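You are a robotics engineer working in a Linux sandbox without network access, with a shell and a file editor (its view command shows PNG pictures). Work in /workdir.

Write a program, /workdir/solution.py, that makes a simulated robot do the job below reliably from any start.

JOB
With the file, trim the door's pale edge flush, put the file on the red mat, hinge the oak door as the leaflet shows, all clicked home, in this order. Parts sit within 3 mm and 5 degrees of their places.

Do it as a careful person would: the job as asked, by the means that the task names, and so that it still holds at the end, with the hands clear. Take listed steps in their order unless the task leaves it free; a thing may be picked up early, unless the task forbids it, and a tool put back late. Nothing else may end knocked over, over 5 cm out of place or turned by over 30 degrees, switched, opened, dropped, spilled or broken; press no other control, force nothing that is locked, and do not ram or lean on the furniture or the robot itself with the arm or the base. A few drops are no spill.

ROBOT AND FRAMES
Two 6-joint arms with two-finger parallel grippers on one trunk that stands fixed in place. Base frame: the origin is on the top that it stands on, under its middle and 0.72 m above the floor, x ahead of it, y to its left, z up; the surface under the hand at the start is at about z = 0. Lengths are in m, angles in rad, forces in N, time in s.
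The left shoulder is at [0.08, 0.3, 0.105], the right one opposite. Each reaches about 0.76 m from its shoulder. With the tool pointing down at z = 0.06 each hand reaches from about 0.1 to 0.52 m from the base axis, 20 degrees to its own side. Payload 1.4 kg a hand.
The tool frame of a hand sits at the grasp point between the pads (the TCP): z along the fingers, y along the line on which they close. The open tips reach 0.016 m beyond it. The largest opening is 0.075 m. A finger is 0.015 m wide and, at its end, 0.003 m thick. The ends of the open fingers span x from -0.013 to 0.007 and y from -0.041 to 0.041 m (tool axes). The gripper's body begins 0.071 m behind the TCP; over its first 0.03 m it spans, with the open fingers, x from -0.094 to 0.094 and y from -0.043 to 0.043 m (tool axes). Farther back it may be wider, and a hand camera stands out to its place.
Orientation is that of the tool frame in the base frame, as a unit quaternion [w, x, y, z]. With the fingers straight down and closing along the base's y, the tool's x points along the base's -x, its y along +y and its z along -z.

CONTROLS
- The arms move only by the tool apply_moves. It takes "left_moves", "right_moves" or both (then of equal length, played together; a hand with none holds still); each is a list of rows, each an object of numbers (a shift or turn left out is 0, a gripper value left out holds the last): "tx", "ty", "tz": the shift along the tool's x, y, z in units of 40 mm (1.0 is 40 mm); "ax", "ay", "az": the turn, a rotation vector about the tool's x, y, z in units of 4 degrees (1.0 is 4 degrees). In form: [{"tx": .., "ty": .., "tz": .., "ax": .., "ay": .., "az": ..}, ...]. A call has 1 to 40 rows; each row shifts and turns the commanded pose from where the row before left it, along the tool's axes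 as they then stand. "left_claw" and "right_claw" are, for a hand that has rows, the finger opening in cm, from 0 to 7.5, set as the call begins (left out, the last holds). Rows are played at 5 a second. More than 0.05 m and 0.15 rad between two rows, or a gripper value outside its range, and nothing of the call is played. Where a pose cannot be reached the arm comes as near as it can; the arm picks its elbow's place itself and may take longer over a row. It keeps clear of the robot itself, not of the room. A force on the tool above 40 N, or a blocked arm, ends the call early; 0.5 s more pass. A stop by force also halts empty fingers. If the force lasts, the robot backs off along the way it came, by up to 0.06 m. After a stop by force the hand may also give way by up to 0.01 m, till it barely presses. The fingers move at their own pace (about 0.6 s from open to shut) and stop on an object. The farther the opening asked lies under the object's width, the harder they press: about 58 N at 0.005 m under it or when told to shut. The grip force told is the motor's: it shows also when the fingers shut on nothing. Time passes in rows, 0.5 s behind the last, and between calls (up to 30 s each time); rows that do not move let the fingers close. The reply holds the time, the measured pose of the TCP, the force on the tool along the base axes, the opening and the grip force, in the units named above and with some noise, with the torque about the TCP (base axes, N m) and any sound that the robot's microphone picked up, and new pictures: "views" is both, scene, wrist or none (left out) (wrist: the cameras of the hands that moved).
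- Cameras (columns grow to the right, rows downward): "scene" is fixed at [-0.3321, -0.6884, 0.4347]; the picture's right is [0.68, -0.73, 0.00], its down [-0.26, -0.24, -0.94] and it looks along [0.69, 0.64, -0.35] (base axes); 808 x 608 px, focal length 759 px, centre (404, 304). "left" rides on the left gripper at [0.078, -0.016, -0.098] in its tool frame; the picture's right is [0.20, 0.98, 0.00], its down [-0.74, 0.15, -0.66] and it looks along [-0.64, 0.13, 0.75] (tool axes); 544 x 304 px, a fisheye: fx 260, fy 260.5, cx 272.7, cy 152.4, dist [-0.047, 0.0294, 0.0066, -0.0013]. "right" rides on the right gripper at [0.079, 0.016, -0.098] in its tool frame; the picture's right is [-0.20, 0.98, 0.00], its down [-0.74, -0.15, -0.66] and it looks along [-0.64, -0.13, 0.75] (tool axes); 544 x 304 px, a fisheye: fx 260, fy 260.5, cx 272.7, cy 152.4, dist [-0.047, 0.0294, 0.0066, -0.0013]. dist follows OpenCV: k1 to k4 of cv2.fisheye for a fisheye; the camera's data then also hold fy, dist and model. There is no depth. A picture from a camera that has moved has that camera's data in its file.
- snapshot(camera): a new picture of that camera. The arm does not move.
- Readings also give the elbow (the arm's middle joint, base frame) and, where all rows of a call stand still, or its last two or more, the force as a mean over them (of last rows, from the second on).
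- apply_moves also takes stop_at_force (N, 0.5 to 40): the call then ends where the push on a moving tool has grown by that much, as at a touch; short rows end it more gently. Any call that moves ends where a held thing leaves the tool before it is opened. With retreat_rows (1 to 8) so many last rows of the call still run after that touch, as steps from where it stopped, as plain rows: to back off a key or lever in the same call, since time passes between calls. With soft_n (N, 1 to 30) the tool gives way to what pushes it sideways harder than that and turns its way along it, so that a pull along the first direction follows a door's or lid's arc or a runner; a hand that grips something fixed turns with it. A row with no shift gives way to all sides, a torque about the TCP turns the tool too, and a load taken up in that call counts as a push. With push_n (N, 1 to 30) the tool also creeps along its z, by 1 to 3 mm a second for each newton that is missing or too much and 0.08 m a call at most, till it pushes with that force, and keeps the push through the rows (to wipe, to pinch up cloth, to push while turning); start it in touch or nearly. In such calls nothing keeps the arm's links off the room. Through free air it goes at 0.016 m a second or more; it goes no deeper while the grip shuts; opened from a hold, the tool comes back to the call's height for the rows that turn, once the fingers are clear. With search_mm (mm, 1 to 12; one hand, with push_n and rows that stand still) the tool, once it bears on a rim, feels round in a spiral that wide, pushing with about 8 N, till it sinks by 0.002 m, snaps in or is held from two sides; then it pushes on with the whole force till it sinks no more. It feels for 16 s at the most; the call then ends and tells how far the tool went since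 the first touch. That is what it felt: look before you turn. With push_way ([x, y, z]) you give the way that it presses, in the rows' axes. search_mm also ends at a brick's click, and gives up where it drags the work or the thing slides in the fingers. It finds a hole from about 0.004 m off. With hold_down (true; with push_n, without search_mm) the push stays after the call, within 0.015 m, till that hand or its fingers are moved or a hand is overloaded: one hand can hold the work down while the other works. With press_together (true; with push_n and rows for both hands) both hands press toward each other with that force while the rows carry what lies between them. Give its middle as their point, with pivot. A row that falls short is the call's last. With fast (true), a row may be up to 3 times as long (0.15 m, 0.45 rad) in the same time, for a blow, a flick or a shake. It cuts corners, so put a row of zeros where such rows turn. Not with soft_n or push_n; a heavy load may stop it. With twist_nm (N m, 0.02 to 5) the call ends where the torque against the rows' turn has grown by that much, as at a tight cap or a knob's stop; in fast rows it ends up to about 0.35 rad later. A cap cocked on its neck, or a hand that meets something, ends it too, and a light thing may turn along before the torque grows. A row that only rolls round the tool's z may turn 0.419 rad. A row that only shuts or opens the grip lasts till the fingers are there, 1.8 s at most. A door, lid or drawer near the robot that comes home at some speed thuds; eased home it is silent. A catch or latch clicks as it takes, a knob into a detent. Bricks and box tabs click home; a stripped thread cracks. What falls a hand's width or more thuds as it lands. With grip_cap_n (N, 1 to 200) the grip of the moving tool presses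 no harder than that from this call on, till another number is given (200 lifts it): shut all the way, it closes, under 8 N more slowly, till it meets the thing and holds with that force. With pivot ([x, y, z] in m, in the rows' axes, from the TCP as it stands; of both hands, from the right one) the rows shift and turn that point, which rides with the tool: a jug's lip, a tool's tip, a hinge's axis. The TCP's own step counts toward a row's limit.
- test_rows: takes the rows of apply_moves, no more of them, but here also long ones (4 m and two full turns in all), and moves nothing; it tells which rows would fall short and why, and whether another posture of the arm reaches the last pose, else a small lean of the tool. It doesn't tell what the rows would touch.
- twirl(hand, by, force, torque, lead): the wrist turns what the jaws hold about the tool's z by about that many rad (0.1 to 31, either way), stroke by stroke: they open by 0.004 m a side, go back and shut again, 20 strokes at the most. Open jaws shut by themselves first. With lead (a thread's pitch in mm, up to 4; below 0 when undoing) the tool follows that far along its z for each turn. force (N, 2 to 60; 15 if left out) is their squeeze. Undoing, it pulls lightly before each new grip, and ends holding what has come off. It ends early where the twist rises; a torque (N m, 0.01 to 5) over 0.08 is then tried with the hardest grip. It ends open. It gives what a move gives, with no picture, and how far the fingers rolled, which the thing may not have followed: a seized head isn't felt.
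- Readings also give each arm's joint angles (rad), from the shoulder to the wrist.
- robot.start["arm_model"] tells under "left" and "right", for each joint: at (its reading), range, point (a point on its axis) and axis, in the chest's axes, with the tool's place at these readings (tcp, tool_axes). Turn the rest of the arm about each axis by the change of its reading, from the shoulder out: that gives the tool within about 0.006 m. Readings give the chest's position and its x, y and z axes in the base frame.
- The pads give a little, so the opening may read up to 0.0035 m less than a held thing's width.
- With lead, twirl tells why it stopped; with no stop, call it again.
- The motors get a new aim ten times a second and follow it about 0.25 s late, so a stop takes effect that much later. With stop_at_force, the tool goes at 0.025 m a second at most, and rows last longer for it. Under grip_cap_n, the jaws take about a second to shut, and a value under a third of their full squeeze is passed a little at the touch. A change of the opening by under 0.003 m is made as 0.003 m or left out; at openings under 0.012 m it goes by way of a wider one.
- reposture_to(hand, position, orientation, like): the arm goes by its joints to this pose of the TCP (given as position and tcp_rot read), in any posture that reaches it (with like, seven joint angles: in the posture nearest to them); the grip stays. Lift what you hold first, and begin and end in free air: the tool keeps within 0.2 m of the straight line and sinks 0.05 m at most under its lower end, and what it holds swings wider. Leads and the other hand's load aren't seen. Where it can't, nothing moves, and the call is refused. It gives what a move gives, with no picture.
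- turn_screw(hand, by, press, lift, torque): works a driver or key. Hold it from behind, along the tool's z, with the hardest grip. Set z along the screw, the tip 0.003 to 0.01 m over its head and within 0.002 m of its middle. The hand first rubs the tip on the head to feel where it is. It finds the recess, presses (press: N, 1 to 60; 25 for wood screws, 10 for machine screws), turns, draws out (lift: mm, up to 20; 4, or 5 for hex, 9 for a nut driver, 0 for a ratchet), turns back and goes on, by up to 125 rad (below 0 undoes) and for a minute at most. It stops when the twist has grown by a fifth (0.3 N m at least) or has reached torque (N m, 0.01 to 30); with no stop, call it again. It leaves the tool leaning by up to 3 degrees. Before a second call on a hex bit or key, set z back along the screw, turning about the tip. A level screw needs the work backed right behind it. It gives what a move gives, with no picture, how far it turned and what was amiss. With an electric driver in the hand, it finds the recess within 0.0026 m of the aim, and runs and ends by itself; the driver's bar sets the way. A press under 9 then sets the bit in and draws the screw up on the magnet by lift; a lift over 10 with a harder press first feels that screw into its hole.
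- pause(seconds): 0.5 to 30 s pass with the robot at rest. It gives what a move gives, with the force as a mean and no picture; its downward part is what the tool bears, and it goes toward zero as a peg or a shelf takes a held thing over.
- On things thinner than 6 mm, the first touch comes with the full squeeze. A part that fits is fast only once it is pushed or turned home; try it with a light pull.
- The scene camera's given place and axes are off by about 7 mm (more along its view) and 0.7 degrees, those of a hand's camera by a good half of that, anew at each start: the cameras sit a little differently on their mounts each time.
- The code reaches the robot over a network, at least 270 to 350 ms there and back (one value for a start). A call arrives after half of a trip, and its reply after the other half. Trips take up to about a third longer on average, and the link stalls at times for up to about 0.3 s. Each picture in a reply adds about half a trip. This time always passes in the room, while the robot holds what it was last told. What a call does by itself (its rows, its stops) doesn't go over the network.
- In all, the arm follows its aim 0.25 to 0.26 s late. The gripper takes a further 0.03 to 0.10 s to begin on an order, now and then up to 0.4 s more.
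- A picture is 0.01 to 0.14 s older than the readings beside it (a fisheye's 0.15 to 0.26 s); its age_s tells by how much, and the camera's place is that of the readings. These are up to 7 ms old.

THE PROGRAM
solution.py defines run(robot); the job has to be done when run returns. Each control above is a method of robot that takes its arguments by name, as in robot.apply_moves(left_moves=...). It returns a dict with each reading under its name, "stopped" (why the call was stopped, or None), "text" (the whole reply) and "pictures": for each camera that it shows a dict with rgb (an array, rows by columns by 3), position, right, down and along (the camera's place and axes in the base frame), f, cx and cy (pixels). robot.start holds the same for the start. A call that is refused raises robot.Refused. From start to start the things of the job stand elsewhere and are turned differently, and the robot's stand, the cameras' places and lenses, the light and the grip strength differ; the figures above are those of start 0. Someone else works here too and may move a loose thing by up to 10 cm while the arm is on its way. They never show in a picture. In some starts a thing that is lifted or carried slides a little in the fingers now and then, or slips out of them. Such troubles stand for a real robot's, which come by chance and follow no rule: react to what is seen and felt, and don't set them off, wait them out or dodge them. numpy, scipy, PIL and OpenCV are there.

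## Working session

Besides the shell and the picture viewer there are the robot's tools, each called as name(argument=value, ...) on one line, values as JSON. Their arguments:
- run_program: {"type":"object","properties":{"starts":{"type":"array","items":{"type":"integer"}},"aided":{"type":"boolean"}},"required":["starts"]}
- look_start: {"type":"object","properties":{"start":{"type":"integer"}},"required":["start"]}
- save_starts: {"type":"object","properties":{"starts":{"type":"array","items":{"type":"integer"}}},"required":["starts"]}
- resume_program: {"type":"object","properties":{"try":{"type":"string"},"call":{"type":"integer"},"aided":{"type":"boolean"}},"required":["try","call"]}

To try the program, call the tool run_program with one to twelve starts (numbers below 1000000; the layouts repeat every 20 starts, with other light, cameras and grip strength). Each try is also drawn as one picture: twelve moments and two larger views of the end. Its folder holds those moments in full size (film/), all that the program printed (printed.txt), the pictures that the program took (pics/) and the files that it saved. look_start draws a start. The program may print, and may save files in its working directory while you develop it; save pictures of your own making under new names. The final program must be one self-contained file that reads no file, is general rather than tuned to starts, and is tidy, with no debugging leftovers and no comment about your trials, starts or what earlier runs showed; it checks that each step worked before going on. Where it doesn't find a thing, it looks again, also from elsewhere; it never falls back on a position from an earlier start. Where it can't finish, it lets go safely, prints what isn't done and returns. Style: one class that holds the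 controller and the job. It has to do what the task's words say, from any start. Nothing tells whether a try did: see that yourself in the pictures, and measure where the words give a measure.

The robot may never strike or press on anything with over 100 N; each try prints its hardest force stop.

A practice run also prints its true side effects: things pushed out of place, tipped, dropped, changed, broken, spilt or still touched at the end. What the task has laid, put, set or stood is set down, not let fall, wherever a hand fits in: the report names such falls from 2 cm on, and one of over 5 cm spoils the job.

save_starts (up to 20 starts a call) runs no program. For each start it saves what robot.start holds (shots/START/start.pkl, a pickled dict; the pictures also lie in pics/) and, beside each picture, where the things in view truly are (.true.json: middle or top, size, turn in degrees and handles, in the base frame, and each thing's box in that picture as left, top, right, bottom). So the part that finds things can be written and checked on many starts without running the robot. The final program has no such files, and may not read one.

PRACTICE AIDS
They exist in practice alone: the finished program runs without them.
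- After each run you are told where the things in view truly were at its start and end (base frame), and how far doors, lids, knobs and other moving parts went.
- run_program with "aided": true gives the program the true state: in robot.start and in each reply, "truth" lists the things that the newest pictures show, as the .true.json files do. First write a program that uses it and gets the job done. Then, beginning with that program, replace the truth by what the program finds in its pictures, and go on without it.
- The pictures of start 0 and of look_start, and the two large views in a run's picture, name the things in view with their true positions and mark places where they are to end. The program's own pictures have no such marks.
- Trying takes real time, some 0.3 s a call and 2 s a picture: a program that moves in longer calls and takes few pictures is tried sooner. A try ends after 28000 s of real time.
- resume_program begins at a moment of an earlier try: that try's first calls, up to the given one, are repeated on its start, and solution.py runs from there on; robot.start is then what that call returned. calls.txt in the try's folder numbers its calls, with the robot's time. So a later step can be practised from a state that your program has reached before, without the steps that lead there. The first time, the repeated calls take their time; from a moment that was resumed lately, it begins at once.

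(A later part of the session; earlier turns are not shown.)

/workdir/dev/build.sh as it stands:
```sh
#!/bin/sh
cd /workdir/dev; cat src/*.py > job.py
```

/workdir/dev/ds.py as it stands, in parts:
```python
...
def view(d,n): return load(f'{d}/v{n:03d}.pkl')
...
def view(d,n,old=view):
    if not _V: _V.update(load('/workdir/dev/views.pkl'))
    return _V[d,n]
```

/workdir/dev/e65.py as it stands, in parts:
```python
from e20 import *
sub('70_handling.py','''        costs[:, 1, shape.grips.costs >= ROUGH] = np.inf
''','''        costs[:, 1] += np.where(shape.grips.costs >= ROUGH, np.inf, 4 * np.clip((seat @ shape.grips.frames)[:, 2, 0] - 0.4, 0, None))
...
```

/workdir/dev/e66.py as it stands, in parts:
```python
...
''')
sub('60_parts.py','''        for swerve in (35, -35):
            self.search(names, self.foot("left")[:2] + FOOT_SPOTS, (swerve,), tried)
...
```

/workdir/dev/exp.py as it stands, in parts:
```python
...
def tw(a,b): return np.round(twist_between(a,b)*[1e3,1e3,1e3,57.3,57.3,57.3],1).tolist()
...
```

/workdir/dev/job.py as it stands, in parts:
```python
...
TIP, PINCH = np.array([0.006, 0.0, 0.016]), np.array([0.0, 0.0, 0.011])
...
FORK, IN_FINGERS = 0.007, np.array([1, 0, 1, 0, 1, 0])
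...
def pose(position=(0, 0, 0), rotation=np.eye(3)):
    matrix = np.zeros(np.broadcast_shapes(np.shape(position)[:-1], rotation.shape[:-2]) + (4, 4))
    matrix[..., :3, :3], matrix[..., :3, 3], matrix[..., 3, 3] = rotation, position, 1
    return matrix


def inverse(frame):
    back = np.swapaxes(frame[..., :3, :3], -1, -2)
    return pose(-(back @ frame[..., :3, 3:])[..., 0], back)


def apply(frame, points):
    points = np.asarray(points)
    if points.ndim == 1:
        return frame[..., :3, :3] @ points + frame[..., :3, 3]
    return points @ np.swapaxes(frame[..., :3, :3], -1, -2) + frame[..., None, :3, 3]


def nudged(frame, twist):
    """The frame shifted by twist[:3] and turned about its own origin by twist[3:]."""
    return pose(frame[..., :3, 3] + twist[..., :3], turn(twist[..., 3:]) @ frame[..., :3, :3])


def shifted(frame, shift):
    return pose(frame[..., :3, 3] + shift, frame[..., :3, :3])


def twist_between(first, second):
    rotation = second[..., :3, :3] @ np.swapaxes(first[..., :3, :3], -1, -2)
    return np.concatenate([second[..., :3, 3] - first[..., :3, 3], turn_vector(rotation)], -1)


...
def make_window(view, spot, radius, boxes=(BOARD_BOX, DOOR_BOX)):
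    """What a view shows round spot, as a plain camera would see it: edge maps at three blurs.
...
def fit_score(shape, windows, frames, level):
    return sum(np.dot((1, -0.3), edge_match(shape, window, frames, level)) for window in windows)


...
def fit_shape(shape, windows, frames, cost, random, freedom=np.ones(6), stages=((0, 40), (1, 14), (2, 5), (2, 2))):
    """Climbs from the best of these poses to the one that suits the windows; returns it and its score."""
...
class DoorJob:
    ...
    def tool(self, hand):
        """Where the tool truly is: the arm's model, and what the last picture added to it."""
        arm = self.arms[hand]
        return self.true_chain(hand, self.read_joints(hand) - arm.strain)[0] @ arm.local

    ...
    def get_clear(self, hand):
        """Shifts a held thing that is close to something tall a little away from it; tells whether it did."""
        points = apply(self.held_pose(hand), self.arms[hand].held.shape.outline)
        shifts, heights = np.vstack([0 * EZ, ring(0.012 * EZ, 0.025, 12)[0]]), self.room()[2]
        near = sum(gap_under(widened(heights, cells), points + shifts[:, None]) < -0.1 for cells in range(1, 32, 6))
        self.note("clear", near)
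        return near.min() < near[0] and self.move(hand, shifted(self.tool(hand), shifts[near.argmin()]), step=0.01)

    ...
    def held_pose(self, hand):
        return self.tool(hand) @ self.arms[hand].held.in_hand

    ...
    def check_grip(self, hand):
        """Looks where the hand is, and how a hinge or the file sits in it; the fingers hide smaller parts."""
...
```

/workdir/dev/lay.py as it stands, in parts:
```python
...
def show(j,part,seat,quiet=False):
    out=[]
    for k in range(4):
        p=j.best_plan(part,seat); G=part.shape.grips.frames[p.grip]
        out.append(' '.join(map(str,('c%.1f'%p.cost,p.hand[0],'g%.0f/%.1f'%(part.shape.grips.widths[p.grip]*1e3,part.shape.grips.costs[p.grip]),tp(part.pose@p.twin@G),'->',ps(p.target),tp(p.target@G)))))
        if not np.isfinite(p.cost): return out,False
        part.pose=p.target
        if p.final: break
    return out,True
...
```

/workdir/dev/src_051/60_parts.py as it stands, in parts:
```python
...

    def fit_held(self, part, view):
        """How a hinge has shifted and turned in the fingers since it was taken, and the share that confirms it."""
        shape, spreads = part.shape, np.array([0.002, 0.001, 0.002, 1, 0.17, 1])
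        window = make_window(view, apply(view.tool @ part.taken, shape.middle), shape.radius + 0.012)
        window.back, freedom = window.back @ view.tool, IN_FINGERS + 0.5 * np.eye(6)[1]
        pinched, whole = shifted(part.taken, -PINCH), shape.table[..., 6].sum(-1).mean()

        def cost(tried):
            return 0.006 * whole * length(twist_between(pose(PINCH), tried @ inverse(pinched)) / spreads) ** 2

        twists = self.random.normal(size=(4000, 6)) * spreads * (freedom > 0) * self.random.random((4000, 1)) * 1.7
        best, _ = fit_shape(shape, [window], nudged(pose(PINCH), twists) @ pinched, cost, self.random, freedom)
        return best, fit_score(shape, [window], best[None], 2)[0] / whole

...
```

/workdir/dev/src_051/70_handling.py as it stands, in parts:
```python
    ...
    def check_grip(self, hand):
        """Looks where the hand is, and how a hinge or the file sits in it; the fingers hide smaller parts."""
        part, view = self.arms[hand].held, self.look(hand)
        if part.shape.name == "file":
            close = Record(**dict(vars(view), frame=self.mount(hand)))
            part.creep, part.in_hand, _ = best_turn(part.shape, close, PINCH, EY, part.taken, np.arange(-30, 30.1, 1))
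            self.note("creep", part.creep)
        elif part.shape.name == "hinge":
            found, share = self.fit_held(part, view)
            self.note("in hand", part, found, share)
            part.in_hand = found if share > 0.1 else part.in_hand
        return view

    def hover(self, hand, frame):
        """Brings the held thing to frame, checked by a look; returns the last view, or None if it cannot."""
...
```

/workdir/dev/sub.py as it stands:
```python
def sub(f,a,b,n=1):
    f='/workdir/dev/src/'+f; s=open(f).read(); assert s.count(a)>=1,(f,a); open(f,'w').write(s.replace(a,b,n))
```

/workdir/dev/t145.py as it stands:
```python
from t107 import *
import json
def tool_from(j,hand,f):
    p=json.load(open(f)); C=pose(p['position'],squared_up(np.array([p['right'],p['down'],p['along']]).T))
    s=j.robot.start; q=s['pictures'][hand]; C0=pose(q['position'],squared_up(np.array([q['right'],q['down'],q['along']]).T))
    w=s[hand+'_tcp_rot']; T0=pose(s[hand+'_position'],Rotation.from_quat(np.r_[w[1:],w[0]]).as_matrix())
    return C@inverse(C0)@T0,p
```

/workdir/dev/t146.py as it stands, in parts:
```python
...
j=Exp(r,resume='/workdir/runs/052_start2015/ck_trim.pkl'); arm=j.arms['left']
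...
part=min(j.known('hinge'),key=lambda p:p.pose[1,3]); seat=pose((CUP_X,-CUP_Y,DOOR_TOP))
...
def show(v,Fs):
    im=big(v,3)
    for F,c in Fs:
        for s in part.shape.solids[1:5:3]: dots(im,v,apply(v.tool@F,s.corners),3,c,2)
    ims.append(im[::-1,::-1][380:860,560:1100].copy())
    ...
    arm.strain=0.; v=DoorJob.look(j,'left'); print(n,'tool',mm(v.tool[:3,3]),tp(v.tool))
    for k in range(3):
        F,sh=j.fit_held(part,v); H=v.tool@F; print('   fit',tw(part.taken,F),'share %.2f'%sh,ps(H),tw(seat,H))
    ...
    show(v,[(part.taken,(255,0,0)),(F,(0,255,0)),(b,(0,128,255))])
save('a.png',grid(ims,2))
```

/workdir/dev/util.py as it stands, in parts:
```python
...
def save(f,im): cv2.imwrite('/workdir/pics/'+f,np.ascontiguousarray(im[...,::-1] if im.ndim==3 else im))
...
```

```bash
cd /workdir/dev; grep -n "^def save" -A4 *.py | head -12; ls -t /workdir/dev/*.png /workdir/pics/*.png /workdir/*.png 2>/dev/null | head -3; time python -W ignore t146.py | cut -c1-260; grep -n "hinge" ../runs/053_start2015/printed.txt | head -5; nproc
```

```text
cam.py:34:def save(f,im): cv2.imwrite('/workdir/pics/'+f,np.ascontiguousarray(im[...,::-1] if im.ndim==3 else im))
cam.py-35-def grid(ims,cols):
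cam.py-36-    h=max(i.shape[0] for i in ims); w=max(i.shape[1] for i in ims); r=(len(ims)+cols-1)//cols
cam.py-37-    M=np.zeros((h*r,w*cols,3),np.uint8)
cam.py-38-    for k,i in enumerate(ims): M[k//cols*h:k//cols*h+i.shape[0],k%cols*w:k%cols*w+i.shape[1]]=i if i.ndim==3 else i[...,None]
--
util.py:4:def save(f,im): cv2.imwrite('/workdir/pics/'+f,np.ascontiguousarray(im[...,::-1] if im.ndim==3 else im))
util.py-5-def grid(ims,cols):
util.py-6-    h=max(i.shape[0] for i in ims); w=max(i.shape[1] for i in ims); r=(len(ims)+cols-1)//cols
util.py-7-    M=np.zeros((h*r,w*cols,3),np.uint8)
util.py-8-    for k,i in enumerate(ims): M[k//cols*h:k//cols*h+i.shape[0],k%cols*w:k%cols*w+i.shape[1]]=i if i.ndim==3 else i[...,None]
/workdir/pics/a.png
/workdir/pics/b.png
/workdir/pics/hinge.png
plan 1.086446679348943 y0 p20 s0 y-0 p20 s0 [13.2, 0.0, 26.3]
180 tool [41.8, -85.5, 90.5] y0 p20 s0
   fit [0.5, -0.1, 2.9, 0.0, -4.3, 0.0] share 0.06 [29, -85, 61] t4 h0 [1.4, -0.5, 11.4, 0.2, -4.0, 0.0]
   fit [0.5, -0.1, 3.0, 0.0, -4.4, 0.0] share 0.06 [29, -85, 61] t4 h0 [1.4, -0.5, 11.3, 0.2, -4.0, 0.0]
   fit [0.5, -0.1, 3.0, 0.0, -4.4, 0.0] share 0.06 [29, -85, 61] t4 h0 [1.4, -0.5, 11.3, 0.2, -4.0, 0.0]
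   scan -30:0.01 -27:0.02 -24:0.01 -21:0.02 -18:0.01 -15:0.02 -12:0.04 -9:0.04 -6:0.06 -3:0.06 0:0.07 3:0.08 6:0.10 9:0.09 12:0.10 15:0.13 18:0.09 21:0.08 24:0.03 27:0.00 30:0.00
   best [5.2, 0.0, 2.1, 0.0, 15.0, 0.0] [-3.3, -0.4, 10.5, 0.2, 15.3, 0.1]
187 tool [41.6, -85.3, 89.1] y-0 p20 s-0
   fit [1.0, -0.4, 2.1, 0.0, -3.0, 0.0] share 0.07 [28, -86, 61] t3 h-0 [0.6, -0.7, 10.5, -0.0, -2.8, -0.4]
   fit [1.0, -0.4, 2.1, 0.0, -2.7, 0.0] share 0.07 [28, -86, 61] t3 h-0 [0.6, -0.7, 10.5, -0.0, -2.5, -0.4]
   fit [1.0, -0.4, 2.1, 0.0, -2.9, 0.0] share 0.07 [28, -86, 61] t3 h-0 [0.6, -0.7, 10.5, -0.0, -2.7, -0.4]
   scan -30:0.01 -27:0.01 -24:0.01 -21:0.01 -18:0.02 -15:0.03 -12:0.03 -9:0.04 -6:0.05 -3:0.07 0:0.08 3:0.08 6:0.06 9:0.08 12:0.12 15:0.12 18:0.10 21:0.07 24:0.02 27:0.00 30:-0.02
   best [5.2, 0.0, 2.1, 0.0, 15.0, 0.0] [-3.3, -0.2, 9.1, 0.0, 15.2, -0.4]
213 tool [41.7, -85.3, 90.5] y-0 p20 s0
   fit [3.1, -0.2, 1.0, 0.0, 4.1, 0.0] share 0.09 [26, -85, 62] t5 h-0 [-1.9, -0.4, 12.3, 0.3, 4.5, -0.2]
   fit [3.0, -0.3, 1.1, 0.0, 4.0, 0.0] share 0.09 [26, -85, 62] t4 h-0 [-1.8, -0.4, 12.2, 0.3, 4.5, -0.2]
   fit [3.0, -0.2, 1.2, 0.0, 4.0, 0.0] share 0.09 [26, -85, 62] t4 h-0 [-1.7, -0.4, 12.2, 0.3, 4.4, -0.2]
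   scan -30:0.03 -27:0.01 -24:0.01 -21:0.00 -18:0.00 -15:0.02 -12:0.03 -9:0.04 -6:0.05 -3:0.06 0:0.07 3:0.08 6:0.10 9:0.09 12:0.13 15:0.12 18:0.09 21:0.08 24:0.04 27:0.01 30:-0.01
   best [4.4, 0.0, 3.3, 0.0, 12.0, 0.0] [-2.3, -0.1, 9.6, 0.3, 12.4, -0.2]
293 tool [40.4, -88.4, 100.3] y-15 p20 s-0
   fit [4.3, -0.3, -0.5, 0.0, 9.6, 0.0] share 0.09 [23, -84, 73] t10 h-15 [-4.0, 0.9, 22.9, 1.1, 9.5, -15.0]
   fit [4.2, -0.3, -0.3, 0.0, 9.4, 0.0] share 0.09 [24, -84, 73] t9 h-15 [-3.9, 0.8, 22.8, 1.1, 9.3, -15.0]
   fit [4.2, -0.3, -0.4, 0.0, 9.6, 0.0] share 0.09 [24, -84, 73] t10 h-15 [-3.9, 0.8, 22.8, 1.1, 9.5, -15.0]
   scan -30:0.03 -27:0.02 -24:0.01 -21:0.01 -18:0.01 -15:0.00 -12:0.01 -9:0.02 -6:0.03 -3:0.03 0:0.04 3:0.04 6:0.04 9:0.09 12:0.11 15:0.10 18:0.12 21:0.09 24:0.06 27:0.02 30:-0.01
   best [6.8, -0.5, -1.1, 0.0, 18.0, 0.0] [-6.6, 1.3, 22.6, 2.3, 17.9, -15.0]
20:[{'name': 'small oak door', 'centre': [0.32, 0.031, 0.041], 'size': [0.3, 0.2, 0.018], 'yaw': -90.0, 'tilt': 0, 'foot_top_z': [0.032, 0.05]}, {'name': 'cup hinge', 'centre': [0.425, -0.054, 0.054], 'size': [0.064, 0.089, 0.033], 'yaw': -90.0, 'tilt': 12, 'foot_top_z': [0.028, 0.08]}, {'name': 'cup hinge', 'centre': [0.275, 0.365, 0.023], 'size': [0.064, 0.089, 0.033], 'yaw': -90.0, 'tilt': 0, 'foot_top_z': [0.007, 0.04]}]
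22:[{'name': 'small oak door', 'centre': [0.32, 0.031, 0.041], 'size': [0.3, 0.2, 0.018], 'yaw': -90.0, 'tilt': 0, 'foot_top_z': [0.032, 0.05]}, {'name': 'cup hinge', 'centre': [0.425, -0.054, 0.054], 'size': [0.064, 0.089, 0.033], 'yaw': -90.0, 'tilt': 12, 'foot_top_z': [0.028, 0.08]}, {'name': 'cup hinge', 'centre': [0.275, 0.365, 0.023], 'size': [0.064, 0.089, 0.033], 'yaw': -90.0, 'tilt': 0, 'foot_top_z': [0.007, 0.04]}]
2
real	0m12.893s
user	0m12.886s
sys	0m0.461s
```

```bash
cd /workdir/dev; python - <<'E'
s=open('t146.py').read()
a=s.index("    for k in range(3):"); b=s.index("save('a.png'")
s=s[:a]+'''    shape=part.shape; whole=shape.table[...,6].sum(-1).mean()
    W=make_window(v,apply(v.tool@part.taken,shape.middle),shape.radius+.025); W.back=W.back@v.tool
    out=[]
    for fr,sp in ((IN_FINGERS+.5*np.eye(6)[1],np.array([.008,.001,.008,0,.3,0])),(np.ones(6),np.array([.008,.002,.008,.1,.3,.1]))):
      for k in range(2):
        tws=j.random.normal(size=(12000,6))*sp
        F,_=fit_shape(shape,[W],nudged(pose(PINCH),tws)@shifted(part.taken,-PINCH),lambda t:0*t[:,0,0],j.random,fr)
        print('   wide',tw(part.taken,F),'pinch',np.round(twist_between(pose(PINCH),F@inverse(shifted(part.taken,-PINCH)))*[1e3,1e3,1e3,57,57,57],1),'share %.2f'%(fit_score(shape,[W],F[None],2)[0]/whole),tw(seat,v.tool@F))
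      out.append(F)
    show(v,[(part.taken,(255,0,0)),(out[0],(0,255,0)),(out[1],(0,128,255))])
'''+s[b:]
open('t147.py','w').write(s)
E
time python -W ignore t147.py | cut -c1-220
```

```text
plan 1.086446679348943 y0 p20 s0 y-0 p20 s0 [13.2, 0.0, 26.3]
180 tool [41.8, -85.5, 90.5] y0 p20 s0
   wide [3.2, 0.4, 7.2, 0.0, 12.9, 0.0] pinch [ 1.7  0.4 12.2  0.  12.8  0. ] share 0.18 [0.3, -0.0, 6.4, 0.2, 13.2, 0.1]
   wide [3.2, 0.4, 7.2, 0.0, 12.7, 0.0] pinch [ 1.7  0.4 12.1  0.  12.7  0. ] share 0.18 [0.3, -0.0, 6.5, 0.2, 13.1, 0.1]
   wide [2.6, 0.4, 7.7, 1.1, 13.5, 0.1] pinch [ 1.   0.5 13.   1.1 13.5  0.1] share 0.17 [1.0, 0.0, 6.1, -0.8, 13.9, -0.4]
   wide [3.7, 0.4, 6.1, -0.5, 13.2, 0.3] pinch [ 2.2  0.2 11.2 -0.5 13.1  0.3] share 0.18 [-0.6, -0.0, 7.3, 0.8, 13.5, -0.0]
187 tool [41.6, -85.3, 89.1] y-0 p20 s-0
   wide [2.6, 0.3, 7.5, 0.0, 10.8, 0.0] pinch [ 1.2  0.3 11.7  0.  10.8  0. ] share 0.18 [0.9, 0.1, 4.9, 0.0, 11.0, -0.4]
   wide [2.3, 0.4, 8.0, 0.0, 10.7, 0.0] pinch [ 1.   0.4 12.1  0.  10.6  0. ] share 0.19 [1.4, 0.2, 4.5, 0.0, 10.8, -0.4]
   wide [2.6, 0.4, 7.5, 1.5, 11.2, 1.1] pinch [ 1.3  0.2 11.9  1.5 11.1  1. ] share 0.19 [0.9, 0.2, 4.8, -1.0, 11.3, -1.9]
   wide [2.9, 0.5, 7.8, -0.1, 12.7, 0.4] pinch [ 1.4  0.3 12.7 -0.1 12.6  0.4] share 0.19 [0.8, 0.2, 4.5, 0.3, 12.9, -0.8]
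213 tool [41.7, -85.3, 90.5] y-0 p20 s0
   wide [3.3, 0.1, 6.9, 0.0, 12.8, 0.0] pinch [ 1.7  0.1 11.8  0.  12.7  0. ] share 0.19 [-0.0, 0.0, 6.7, 0.3, 13.2, -0.2]
   wide [3.3, 0.2, 6.6, 0.0, 12.5, 0.0] pinch [ 1.8  0.2 11.5  0.  12.5  0. ] share 0.19 [-0.2, 0.1, 7.0, 0.3, 13.0, -0.2]
   wide [2.7, 0.3, 8.1, 0.6, 12.1, 0.5] pinch [ 1.2  0.2 12.8  0.6 12.1  0.5] share 0.18 [0.9, 0.2, 5.8, -0.1, 12.6, -0.9]
   wide [3.2, 0.1, 7.0, 0.2, 12.8, 0.3] pinch [ 1.7  0.  11.9  0.2 12.7  0.3] share 0.19 [0.0, 0.0, 6.6, 0.2, 13.2, -0.5]
293 tool [40.4, -88.4, 100.3] y-15 p20 s-0
   wide [3.2, 0.2, 6.5, 0.0, 15.1, 0.0] pinch [ 1.5  0.2 12.4  0.  15.   0. ] share 0.22 [-0.6, 0.4, 16.7, 1.9, 15.0, -15.0]
   wide [3.3, 0.1, 6.3, 0.0, 15.1, 0.0] pinch [ 1.6  0.1 12.2  0.  15.   0. ] share 0.22 [-0.8, 0.4, 16.9, 1.9, 15.0, -15.0]
   wide [3.3, 0.3, 6.2, 1.6, 15.1, 0.9] pinch [ 1.7  0.2 12.1  1.6 15.   0.9] share 0.22 [-0.8, 0.6, 17.0, 0.7, 15.1, -16.3]
   wide [3.0, 0.4, 7.0, 1.9, 14.8, 0.9] pinch [ 1.3  0.3 12.8  1.9 14.7  0.9] share 0.22 [-0.2, 0.5, 16.3, 0.4, 14.9, -16.5]
real	0m4.646s
user	0m4.565s
sys	0m0.376s
```

View /workdir/pics/a.png

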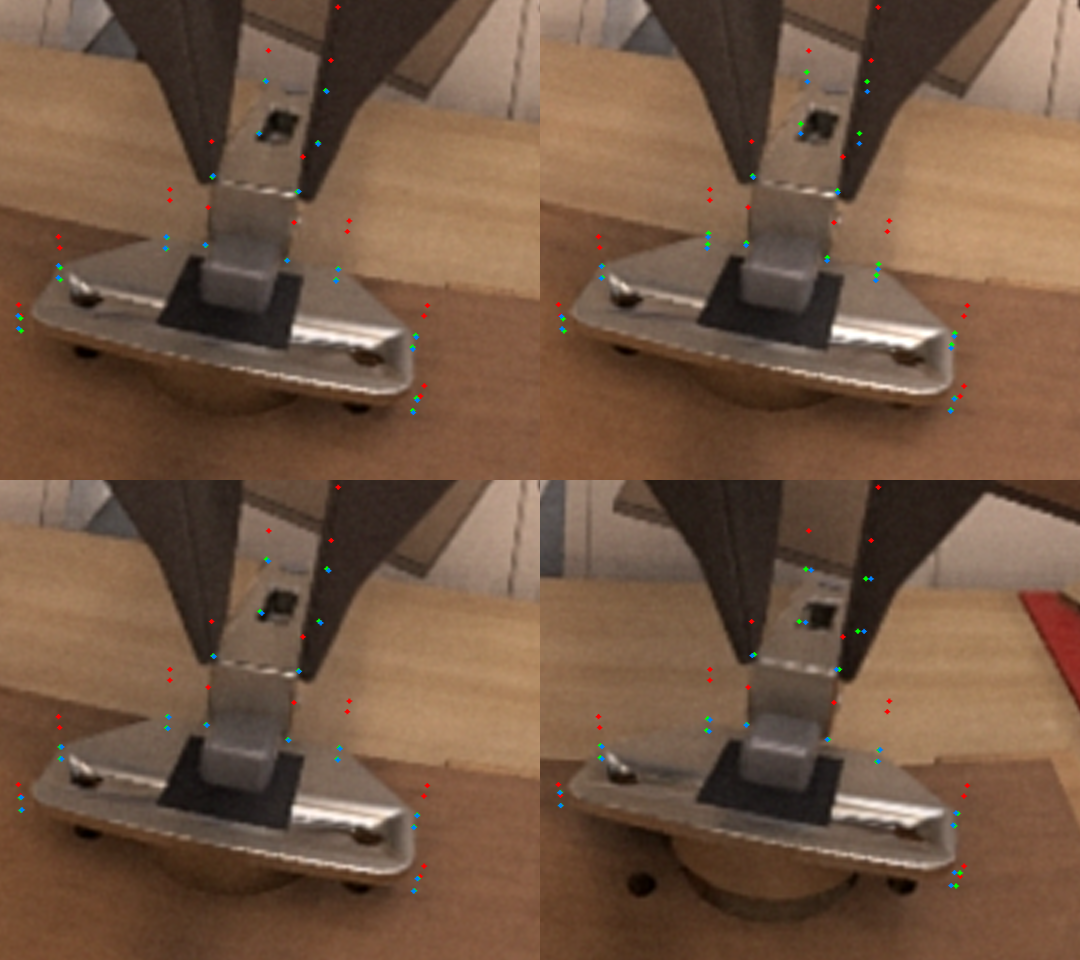

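```bash
cd /workdir/dev; python - <<'E'
from e20 import *
sub('60_parts.py','''    def fit_held(self, part, view):
        """How a hinge has shifted and turned in the fingers since it was taken, and the share that confirms it."""
        shape, spreads = part.shape, np.array([0.002, 0.001, 0.002, 1, 0.17, 1])
        window = make_window(view, apply(view.tool @ part.taken, shape.middle), shape.radius + 0.012)
''','''    def fit_held(self, part, view, slide=0.002):
        """How a hinge has slid and turned in the fingers since it was taken, and the share that confirms it."""
        shape, spreads = part.shape, np.array([slide, 0.001, slide, 1, 0.15 + 10 * slide, 1])
        window = make_window(view, apply(view.tool @ part.taken, shape.middle), shape.radius + 0.008 + 2 * slide)
''')
sub('70_handling.py','''            found, share = self.fit_held(part, view)
''','''            found, share = self.fit_held(part, view)
            if share < 0.18:
                far, far_share = self.fit_held(part, view, 0.008)
                if far_share > max(share + 0.04, 0.13):
                    found, share = far, far_share
''')
E
cd ..; sh dev/build.sh; cd dev
python - <<'E'
s=open('t146.py').read()
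a=s.index("    for k in range(3):"); b=s.index("save('a.png'")
s=s[:a]+'''    for k in range(4):
        F,sh=j.fit_held(part,v); G,s2=j.fit_held(part,v,.008); print('   fit',tw(part.taken,F),'%.2f'%sh,' wide',tw(part.taken,G),'%.2f'%s2)
'''
open('t148.py','w').write(s)
E
time python -W ignore t148.py | cut -c1-220; grep -h "in hand" ../runs/04*/trace.txt ../runs/03*/trace.txt 2>/dev/null| head -5; grep -l "in hand" ../runs/*/trace.txt | tail -12; sed -n 45,80p exp.py | cut -c1-220
```

```text
plan 1.086446679348943 y0 p20 s0 y-0 p20 s0 [13.2, 0.0, 26.3]
180 tool [41.8, -85.5, 90.5] y0 p20 s0
   fit [0.5, -0.1, 2.9, 0.0, -4.3, 0.0] 0.06  wide [3.5, 0.3, 6.6, 0.0, 13.0, 0.0] 0.17
   fit [0.5, -0.1, 3.0, 0.0, -4.4, 0.0] 0.06  wide [3.5, 0.3, 6.6, 0.0, 13.0, 0.0] 0.17
   fit [0.5, -0.1, 3.0, 0.0, -4.4, 0.0] 0.06  wide [3.2, 0.4, 7.2, 0.0, 12.7, 0.0] 0.18
   fit [-0.2, 0.1, 4.4, 0.0, -5.2, 0.0] 0.06  wide [3.5, 0.3, 6.6, 0.0, 13.0, 0.0] 0.17
187 tool [41.6, -85.3, 89.1] y-0 p20 s-0
   fit [1.0, -0.4, 2.2, 0.0, -2.8, 0.0] 0.07  wide [3.4, 0.2, 6.7, 0.0, 13.0, 0.0] 0.18
   fit [1.1, -0.5, 1.7, 0.0, -2.6, 0.0] 0.07  wide [0.5, 0.3, 6.5, 0.0, 1.0, 0.0] 0.09
   fit [1.0, -0.4, 2.1, 0.0, -2.8, 0.0] 0.07  wide [3.0, 0.3, 7.6, 0.0, 12.7, 0.0] 0.18
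   fit [1.0, -0.4, 2.1, 0.0, -2.8, 0.0] 0.07  wide [2.5, 0.4, 7.6, 0.0, 10.9, 0.0] 0.18
213 tool [41.7, -85.3, 90.5] y-0 p20 s0
   fit [2.9, -0.2, 1.5, 0.0, 3.9, 0.0] 0.09  wide [3.3, 0.2, 6.7, 0.0, 12.6, 0.0] 0.19
   fit [3.1, -0.2, 1.1, 0.0, 4.1, 0.0] 0.09  wide [3.2, 0.1, 6.8, 0.0, 12.5, 0.0] 0.19
   fit [3.1, -0.2, 1.0, 0.0, 4.1, 0.0] 0.09  wide [3.3, 0.2, 6.6, 0.0, 12.5, 0.0] 0.19
   fit [2.9, -0.2, 1.5, 0.0, 3.9, 0.0] 0.09  wide [3.4, 0.2, 6.4, 0.0, 12.6, 0.0] 0.18
293 tool [40.4, -88.4, 100.3] y-15 p20 s-0
   fit [4.0, -0.3, 0.1, 0.0, 9.3, 0.0] 0.09  wide [3.5, 0.2, 5.9, 0.0, 15.2, 0.0] 0.22
   fit [4.2, -0.3, -0.3, 0.0, 9.5, 0.0] 0.09  wide [3.3, 0.1, 6.2, 0.0, 15.1, 0.0] 0.22
   fit [4.3, -0.3, -0.5, 0.0, 9.6, 0.0] 0.09  wide [3.3, 0.1, 6.3, 0.0, 15.1, 0.0] 0.22
   fit [4.2, -0.3, 0.7, 0.0, 11.1, 0.0] 0.11  wide [3.3, 0.1, 6.3, 0.0, 15.0, 0.0] 0.22
132 v56  in hand [-0.8, -0.1, 0.5] share 0.29 agree 0.93 [28, 85, 72] t1 h30 err [-1.3, -0.6, 0.2] t0 y-60.0
136 v57  in hand [-1.1, -0.1, -0.1] share 0.27 agree 0.93 [28, 86, 51] t0 h30 err [-0.5, -0.9, 0.3] t0 y-60.0
150 v61  in hand [2.2, -1.2, 0.9] share 0.26 agree 0.88 [25, -84, 70] t1 h-0 err [-1.8, 0.1, 0.4] t1 y-90.0
154 v62  in hand [-0.9, 0.5, 1.1] share 0.24 agree 0.92 [28, -85, 51] t1 h0 err [0.3, -0.3, -0.2] t0 y-90.0
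164 v64  in hand [0.6, -0.5, 0.7] share 0.28 agree 0.91 [27, 84, 68] t1 h0 err [-1.2, -1.0, 1.3] t1 y-90.0
../runs/048_start389/trace.txt
../runs/048_start390/trace.txt
../runs/048_start391/trace.txt
../runs/048_start394/trace.txt
../runs/048_start395/trace.txt
../runs/048_start396/trace.txt
../runs/048_start397/trace.txt
../runs/048_start399/trace.txt
../runs/050_start402/trace.txt
../runs/050_start406/trace.txt
../runs/050_start409/trace.txt
../runs/050_start411/trace.txt
        if v.agree<.6 or length(v.twist[:3])>.003 and s.nv>8 and not np.any(s.arms[hand].strain): say(s.robot.n,f'   look v{s.nv} agree {v.agree:.2f} twist',mm(v.twist[:3]))
        return v
    def vs(s,shape,F):
        L=[t for t in s.robot.truth if t['name'].split()[-1]==shape.name and 'goal' not in t['name']]
        if not L or F is None: return 'no truth'
        c=apply(F,shape.corners); c=(c.min(0)+c.max(0))/2 if 0 else apply(F,shape.middle)
        t=min(L,key=lambda t:length(np.array(t['centre'])-s.origin-c))
        return 'err %s t%s y%s'%(mm(c+s.origin-t['centre']),t['tilt'],t['yaw'])
    def note(s,what,*a):
        n=s.robot.n
        if what=='look': a[0].twist,a[0].agree=a[1:]
        elif what=='drift': s.drift=s.held_pose(a[0])[:3,3]-a[1][:3,3]
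        elif what in('examine','hover'): p,F,sh=a; say(n,f'v{s.nv}',what,p.shape.name,F is not None and ps(F),'share %.2f'%sh,s.vs(p.shape,F),*(['moved',tw(p.pose,F)] if what=='hover' else []))
        elif what=='in hand':
            p,F,sh=a; h=[h for h in HANDS if s.arms[h].held is p][0]; d=tw(p.in_hand,F)
            say(n,f'v{s.nv}',' in hand',d[0::2],'share %.2f'%sh,'agree %.2f'%s.last.agree,ps(s.tool(h)@F),s.vs(p.shape,s.tool(h)@F))
        elif what=='shut': p,h,T=a; say(n,' shut miss',tw(T,s.tool(h)),'w',s.opening(h))
        elif what=='shake': h,F=a; d=s.drift; H=s.held_pose(h); say(n,f'v{s.nv}   shake drift',mm(d),'seen',tw(F,H),'agree %.2f'%s.last.agree,s.vs(s.arms[h].held.shape,H))
        elif what=='push': say(n,'   push',a[2],tw(a[1],s.tool(a[0]))[:3],'F',s.reading[a[0]+'_force'])
        elif what=='stroked': say(n,'   stroked',tw(a[0],s.held_pose('right')),'pull %.1f'%a[1])
        elif what=='touch': H=s.held_pose(a[0]); say(n,f'v{s.nv}   touch',tw(a[1],H)[:3],'agree %.2f'%s.last.agree,s.vs(s.arms[a[0]].held.shape,H))
        elif what=='rub':
            h,F,w,goal,sl,ld=a; B=np.array([w,np.cross(EZ,w),EZ]); H=s.held_pose(h); S=s.arms[h].held.shape
            T=[t['centre']-s.origin-apply(F,S.middle) for t in s.robot.last.get('truth') or [] if t['name'].endswith(S.name)]
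            say(n,'   rub goal',mm(goal),'at',mm(B@(H-F)[:3,3]),'true',T and mm(B@min(T,key=length),0),'slack',mm(sl),'lead',mm(B[:2]@ld))
        elif what=='plan':
            p,q=a; G=p.shape.grips.frames[q.grip]; s.checkpoint(f'p{n}')
            say(n,'PLAN',p.shape.name,ps(p.pose),'c %.1f'%q.cost,q.hand,'g%.0f/%.1f'%(p.shape.grips.widths[q.grip]*1e3,p.shape.grips.costs[q.grip]),tp(p.pose@G),'->',ps(q.target),tp(q.target@G),'final' if q.final else 's
        elif what=='sweep': say(n,'SWEEP',a[0],mm(apply(a[1],TIP),0),tp(a[1]),'by',mm(a[2],0),'%.1f'%a[3])
        elif what=='ridges': say(n,'ridges',np.round(a[0][::5]*100).astype(int).tolist())
        else: say(n,'  ',what,*[np.round(x,3) if not isinstance(x,str) else x for x in a])
    def trim_edge(s):
        s.checkpoint('trim'); return super().trim_edge()
    def hinge_door(s):
        s.checkpoint('hinge'); return super().hinge_door()

real	0m5.938s
user	0m5.991s
sys	0m0.211s
```

```bash
cd /workdir; sed -n 89,200p dev/src/60_parts.py; tail -5 runs/051_start2015/printed.txt | cut -c1-300
```

```text
    def candidates(self, shape, views, lost_at):
        """Poses in which the views may show such a thing, the likeliest first."""
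        if shape.name == "file":
            frame, share = self.fit_file(views)
            return [frame] if share > 0.18 else []
        grid, spread = self.table_grid(0.012), 0.028 if shape.name == "hinge" else 0.011
        patches = [patch for view in views for patch in blobs(view, grid, 1 if shape.name == "pin" else -1)]
        homes = [pose((*middle, BOARD_TOP)) for middle in HOLDERS[shape.name]]
        spots = [(apply(frame, shape.middle), 0.002, [frame]) for frame in homes]
        for spot in lost_at + [spot for _, spot in sorted(patches, key=lambda patch: -patch[0])]:
            if (all(length(spot - other) > spread for other, _, hints in spots if not hints)
                    and self.is_free(spot, 0.007)):
                spots.append((spot, spread, []))
        fits, ground = [], widened(self.ground(), 2)
        for spot, reach, hints in spots[:18]:
            shown = [in_sight(view, ring(spot + 0.006 * EZ, 0.014, 8)[0]).mean() for view in views]
            near = sorted((length(view.frame[:3, 3] - spot) / shown[i], i)
                          for i, view in enumerate(views) if shown[i] > 0.3)
            near = [views[i] for distance, i in near[:3] if distance < 1.35 * near[0][0]]
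            if near and not any(length(apply(frame, shape.middle) - spot) < shape.radius
                                for share, frame in fits if share > 0.2):
                frame, share = self.fit_near(shape, near, ground, spot, reach, hints)
                if share > -0.02 and not hints:
                    frame, share = self.fit_near(shape, near, ground, apply(frame, shape.middle), 0.008, [frame])
                fits.append((share + 0.02 * (len(near) - 1), frame))
        frames = np.array([frame for share, frame in sorted(fits, key=lambda fit: -fit[0])
                           if share > 0.08]).reshape(-1, 4, 4)
        middles = apply(frames, shape.middle)
        repeats = np.tril(length(middles[:, None] - middles) < 0.008, -1).any(1)
        return [frame for frame, spot in zip(frames[~repeats], middles[~repeats]) if self.is_free(spot, 0.006)][:6]

    def examine(self, part):
        """Settles a loose thing's pose by close views from two sides; tells whether it is there."""
        shape, spot = part.shape, apply(part.pose, part.shape.middle)
        if shape.name == "file":
            views = self.views_of(apply(part.pose, -0.09 * EX), (-25, 25), 0.27)
            frame, share = self.fit_file(views) if views else (None, 0)
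        else:
            views, ground = self.views_of(spot, (-45, 45), 0.18), widened(self.ground(part), 2)
            frame, share = self.fit_near(shape, views, ground, spot, 0.008, [part.pose]) if views else (None, 0)
        self.note("examine", part, frame, share)
        if share < SURE[shape.name]:
            return part.in_hole
        moved = apply(frame, shape.middle) - spot
        part.in_hole &= length(moved[:2]) < 0.004 and frame[2, 2] > 0.985
        part.trusted &= length(moved) < 0.004
        part.pose, part.sharp = frame, shape.name == "file" or part.in_hole or self.is_free(spot + moved, 0.005, part)
        return part.sharp

    def search(self, names, spots, swerves, tried):
        """Looks at spots, and adds those of the missing things that show there; no place is tried more than twice."""
        if not any(map(self.missing, names)):
            return
        spots = [np.r_[spot[:2], height_under(self.floor, np.array(spot)) + 0.01] for spot in spots]
        views = [view for spot in spots for view in self.views_of(spot, swerves, 0.25)]
        for name in filter(self.missing, names if views else ()):
            shape, before = self.shapes[name], len(tried)
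            for frame in self.candidates(shape, views, spots if len(swerves) > 1 else []):
                spot = apply(frame, shape.middle)
                times = sum(1 + (i >= before) for i, other in enumerate(tried) if length(spot - other) < 0.008)
                if self.missing(name) and self.is_free(spot, 0.006) and times < 2:
                    part = Record(shape=shape, pose=frame, sharp=False, trusted=False, in_hole=False, seated=False,
                                  in_hand=None, misses=0, pushes=0)
                    self.parts.append(part)
                    tried.append(spot)
                    if not self.examine(part):
                        self.forget(part)

    def find(self, names, spot=None, left_out=()):
        """Looks for what is missing: round spot, where such things are kept, and then all over."""
        tried = 2 * list(left_out)
        if spot is not None:
            self.search(names, [spot], (-50, 0, 50), tried)
        self.search(names, [(-0.05, MAT_Y)] if names == ["file"] else NEAR_SPOTS, (0,), tried)
        for swerve, order in ((35, 1), (-35, -1)):
            self.search(names, self.foot("left")[:2] + FOOT_SPOTS, (swerve,), tried)
            self.search(names, SPOTS_BEHIND_DOOR[::order], (0,), tried)
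            self.search(names, FAR_SPOTS, (-swerve / 2,), tried)
            self.search(names, NEAR_SPOTS[::-1], (swerve,), tried)

    def find_again(self, part, spot):
        self.forget(part)
        self.find([part.shape.name], spot)

    def note(self, *a):
        pass

Not done: not every hinge is fitted, and the steps after that are left.
```

View /workdir/runs/051_start2015/film.png

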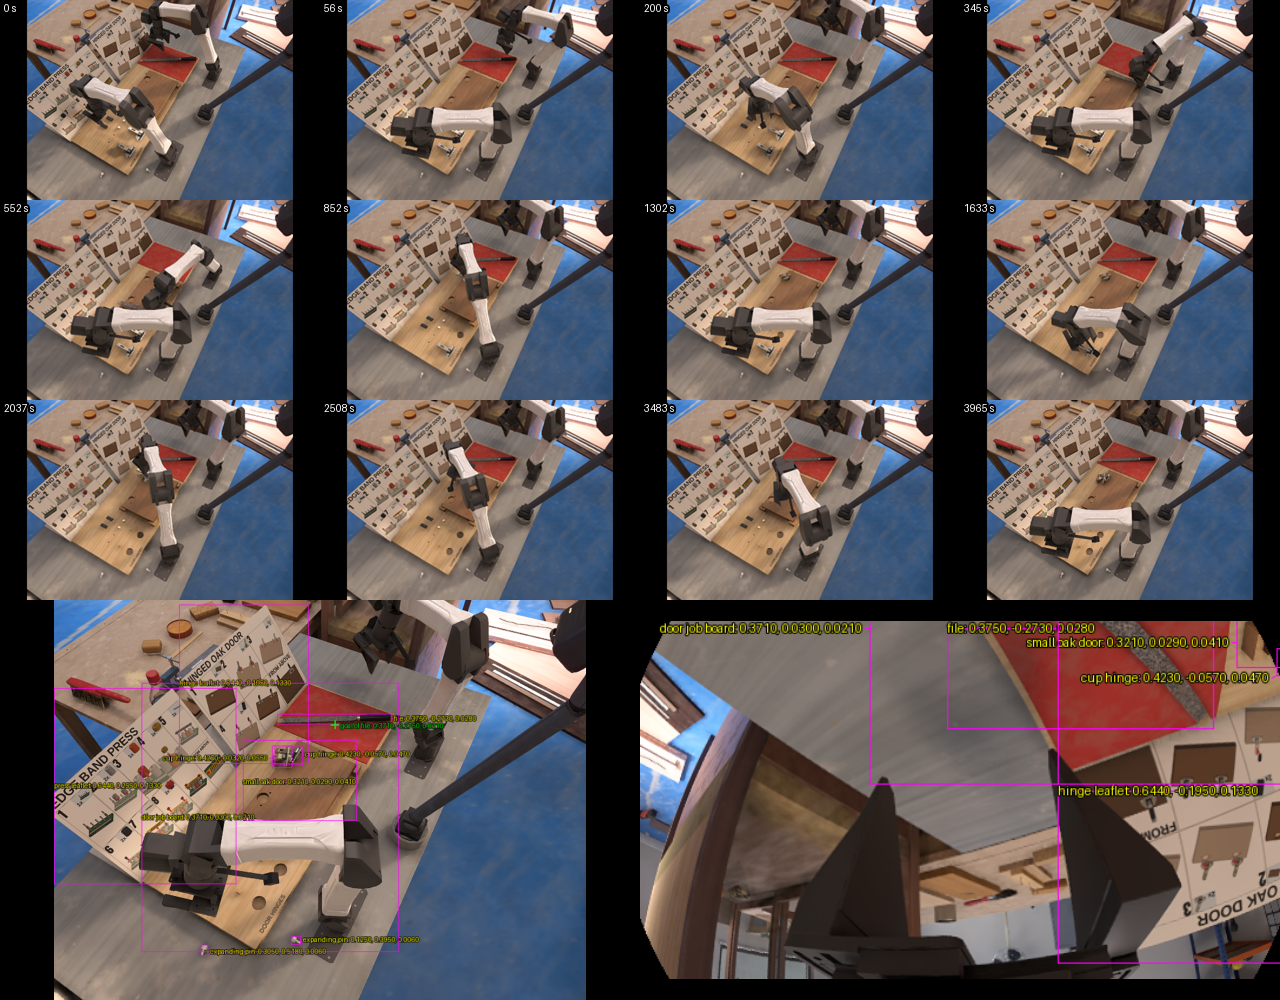

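```bash
cd /workdir; sh dev/build.sh; python dev/tidy.py; cp dev/final.py solution.py; cp dev/final.py dev/final_054.py; cp -r dev/src dev/src_054; python -m pyflakes solution.py 2>&1 | head; diff dev/final_051.py solution.py; timeout 100 python -W ignore dev/mock.py 036_start234 hinge 1 2>&1 | tail -5
```

```text
unused function run
unused method __init__
2160 lines; longest 120 ; over 120: 0
python3.13: No module named pyflakes
1131c1131
<         if path is None and arm.held is None and not arm.parked and self.park(hand):
---
>         if path is None and (self.get_clear(hand) if arm.held is not None else not arm.parked and self.park(hand)):
1138a1139,1145
>     def get_clear(self, hand):
>         """Shifts a held thing that is close to something tall a little away from it; tells whether it did."""
>         points = apply(self.held_pose(hand), self.arms[hand].held.shape.outline)
>         shifts, heights = np.vstack([0 * EZ, ring(0.012 * EZ, 0.025, 12)[0]]), self.room()[2]
>         near = sum(gap_under(widened(heights, cells), points + shifts[:, None]) < -0.1 for cells in range(1, 32, 6))
>         return near.min() < near[0] and self.move(hand, shifted(self.tool(hand), shifts[near.argmin()]), step=0.01)
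> 
1410,1413c1417,1420
<     def fit_held(self, part, view):
<         """How a hinge has shifted and turned in the fingers since it was taken, and the share that confirms it."""
<         shape, spreads = part.shape, np.array([0.002, 0.001, 0.002, 1, 0.17, 1])
<         window = make_window(view, apply(view.tool @ part.taken, shape.middle), shape.radius + 0.012)
---
>     def fit_held(self, part, view, slide=0.002):
>         """How a hinge has slid and turned in the fingers since it was taken, and the share that confirms it."""
>         shape, spreads = part.shape, np.array([slide, 0.001, slide, 1, 0.15 + 10 * slide, 1])
>         window = make_window(view, apply(view.tool @ part.taken, shape.middle), shape.radius + 0.008 + 2 * slide)
1689a1697,1700
>             if share < 0.18:
>                 far, far_share = self.fit_held(part, view, 0.008)
>                 if far_share > max(share + 0.04, 0.13):
>                     found, share = far, far_share
CAPPED
 end call 251 real 41 wait 0 cpu 48
```

```bash
cd /workdir/dev; python - <<'E'
s=open('t146.py').read()
a=s.index("    for k in range(3):")
s=s[:a]+'''    j.move=lambda *a,**k: print('   move',mm(a[1][:3,3])) or True
    print('   clear',j.get_clear('left'))
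    part.in_hand=inverse(j.tool('left'))@shifted(j.held_pose('left'),apply(inverse(j.board),(0.05,0.02,0.1))-j.held_pose('left')[:3,3]); print('   near pole',j.get_clear('left')); part.in_hand=part.taken
    j.look=lambda h:v; j.check_grip('left'); print('   grip',tw(part.taken,part.in_hand)); part.in_hand=part.taken
'''
open('t149.py','w').write(s)
E
python -W ignore t149.py | cut -c1-200
```

```text
plan 1.086446679348943 y0 p20 s0 y-0 p20 s0 [13.2, 0.0, 26.3]
180 tool [41.8, -85.5, 90.5] y0 p20 s0
   clear False
   move [66.8, -85.5, 102.5]
   near pole True
   grip [3.5, 0.3, 6.6, 0.0, 13.0, 0.0]
187 tool [41.6, -85.3, 89.1] y-0 p20 s-0
   clear False
   move [66.6, -85.3, 101.1]
   near pole True
   grip [2.7, 0.3, 7.2, 0.0, 10.9, 0.0]
213 tool [41.7, -85.3, 90.5] y-0 p20 s0
   clear False
   move [66.7, -85.3, 102.5]
   near pole True
   grip [3.3, 0.2, 6.7, 0.0, 12.5, 0.0]
293 tool [40.4, -88.4, 100.3] y-15 p20 s-0
   clear False
   near pole False
   grip [3.5, 0.1, 5.8, 0.0, 15.2, 0.0]
```

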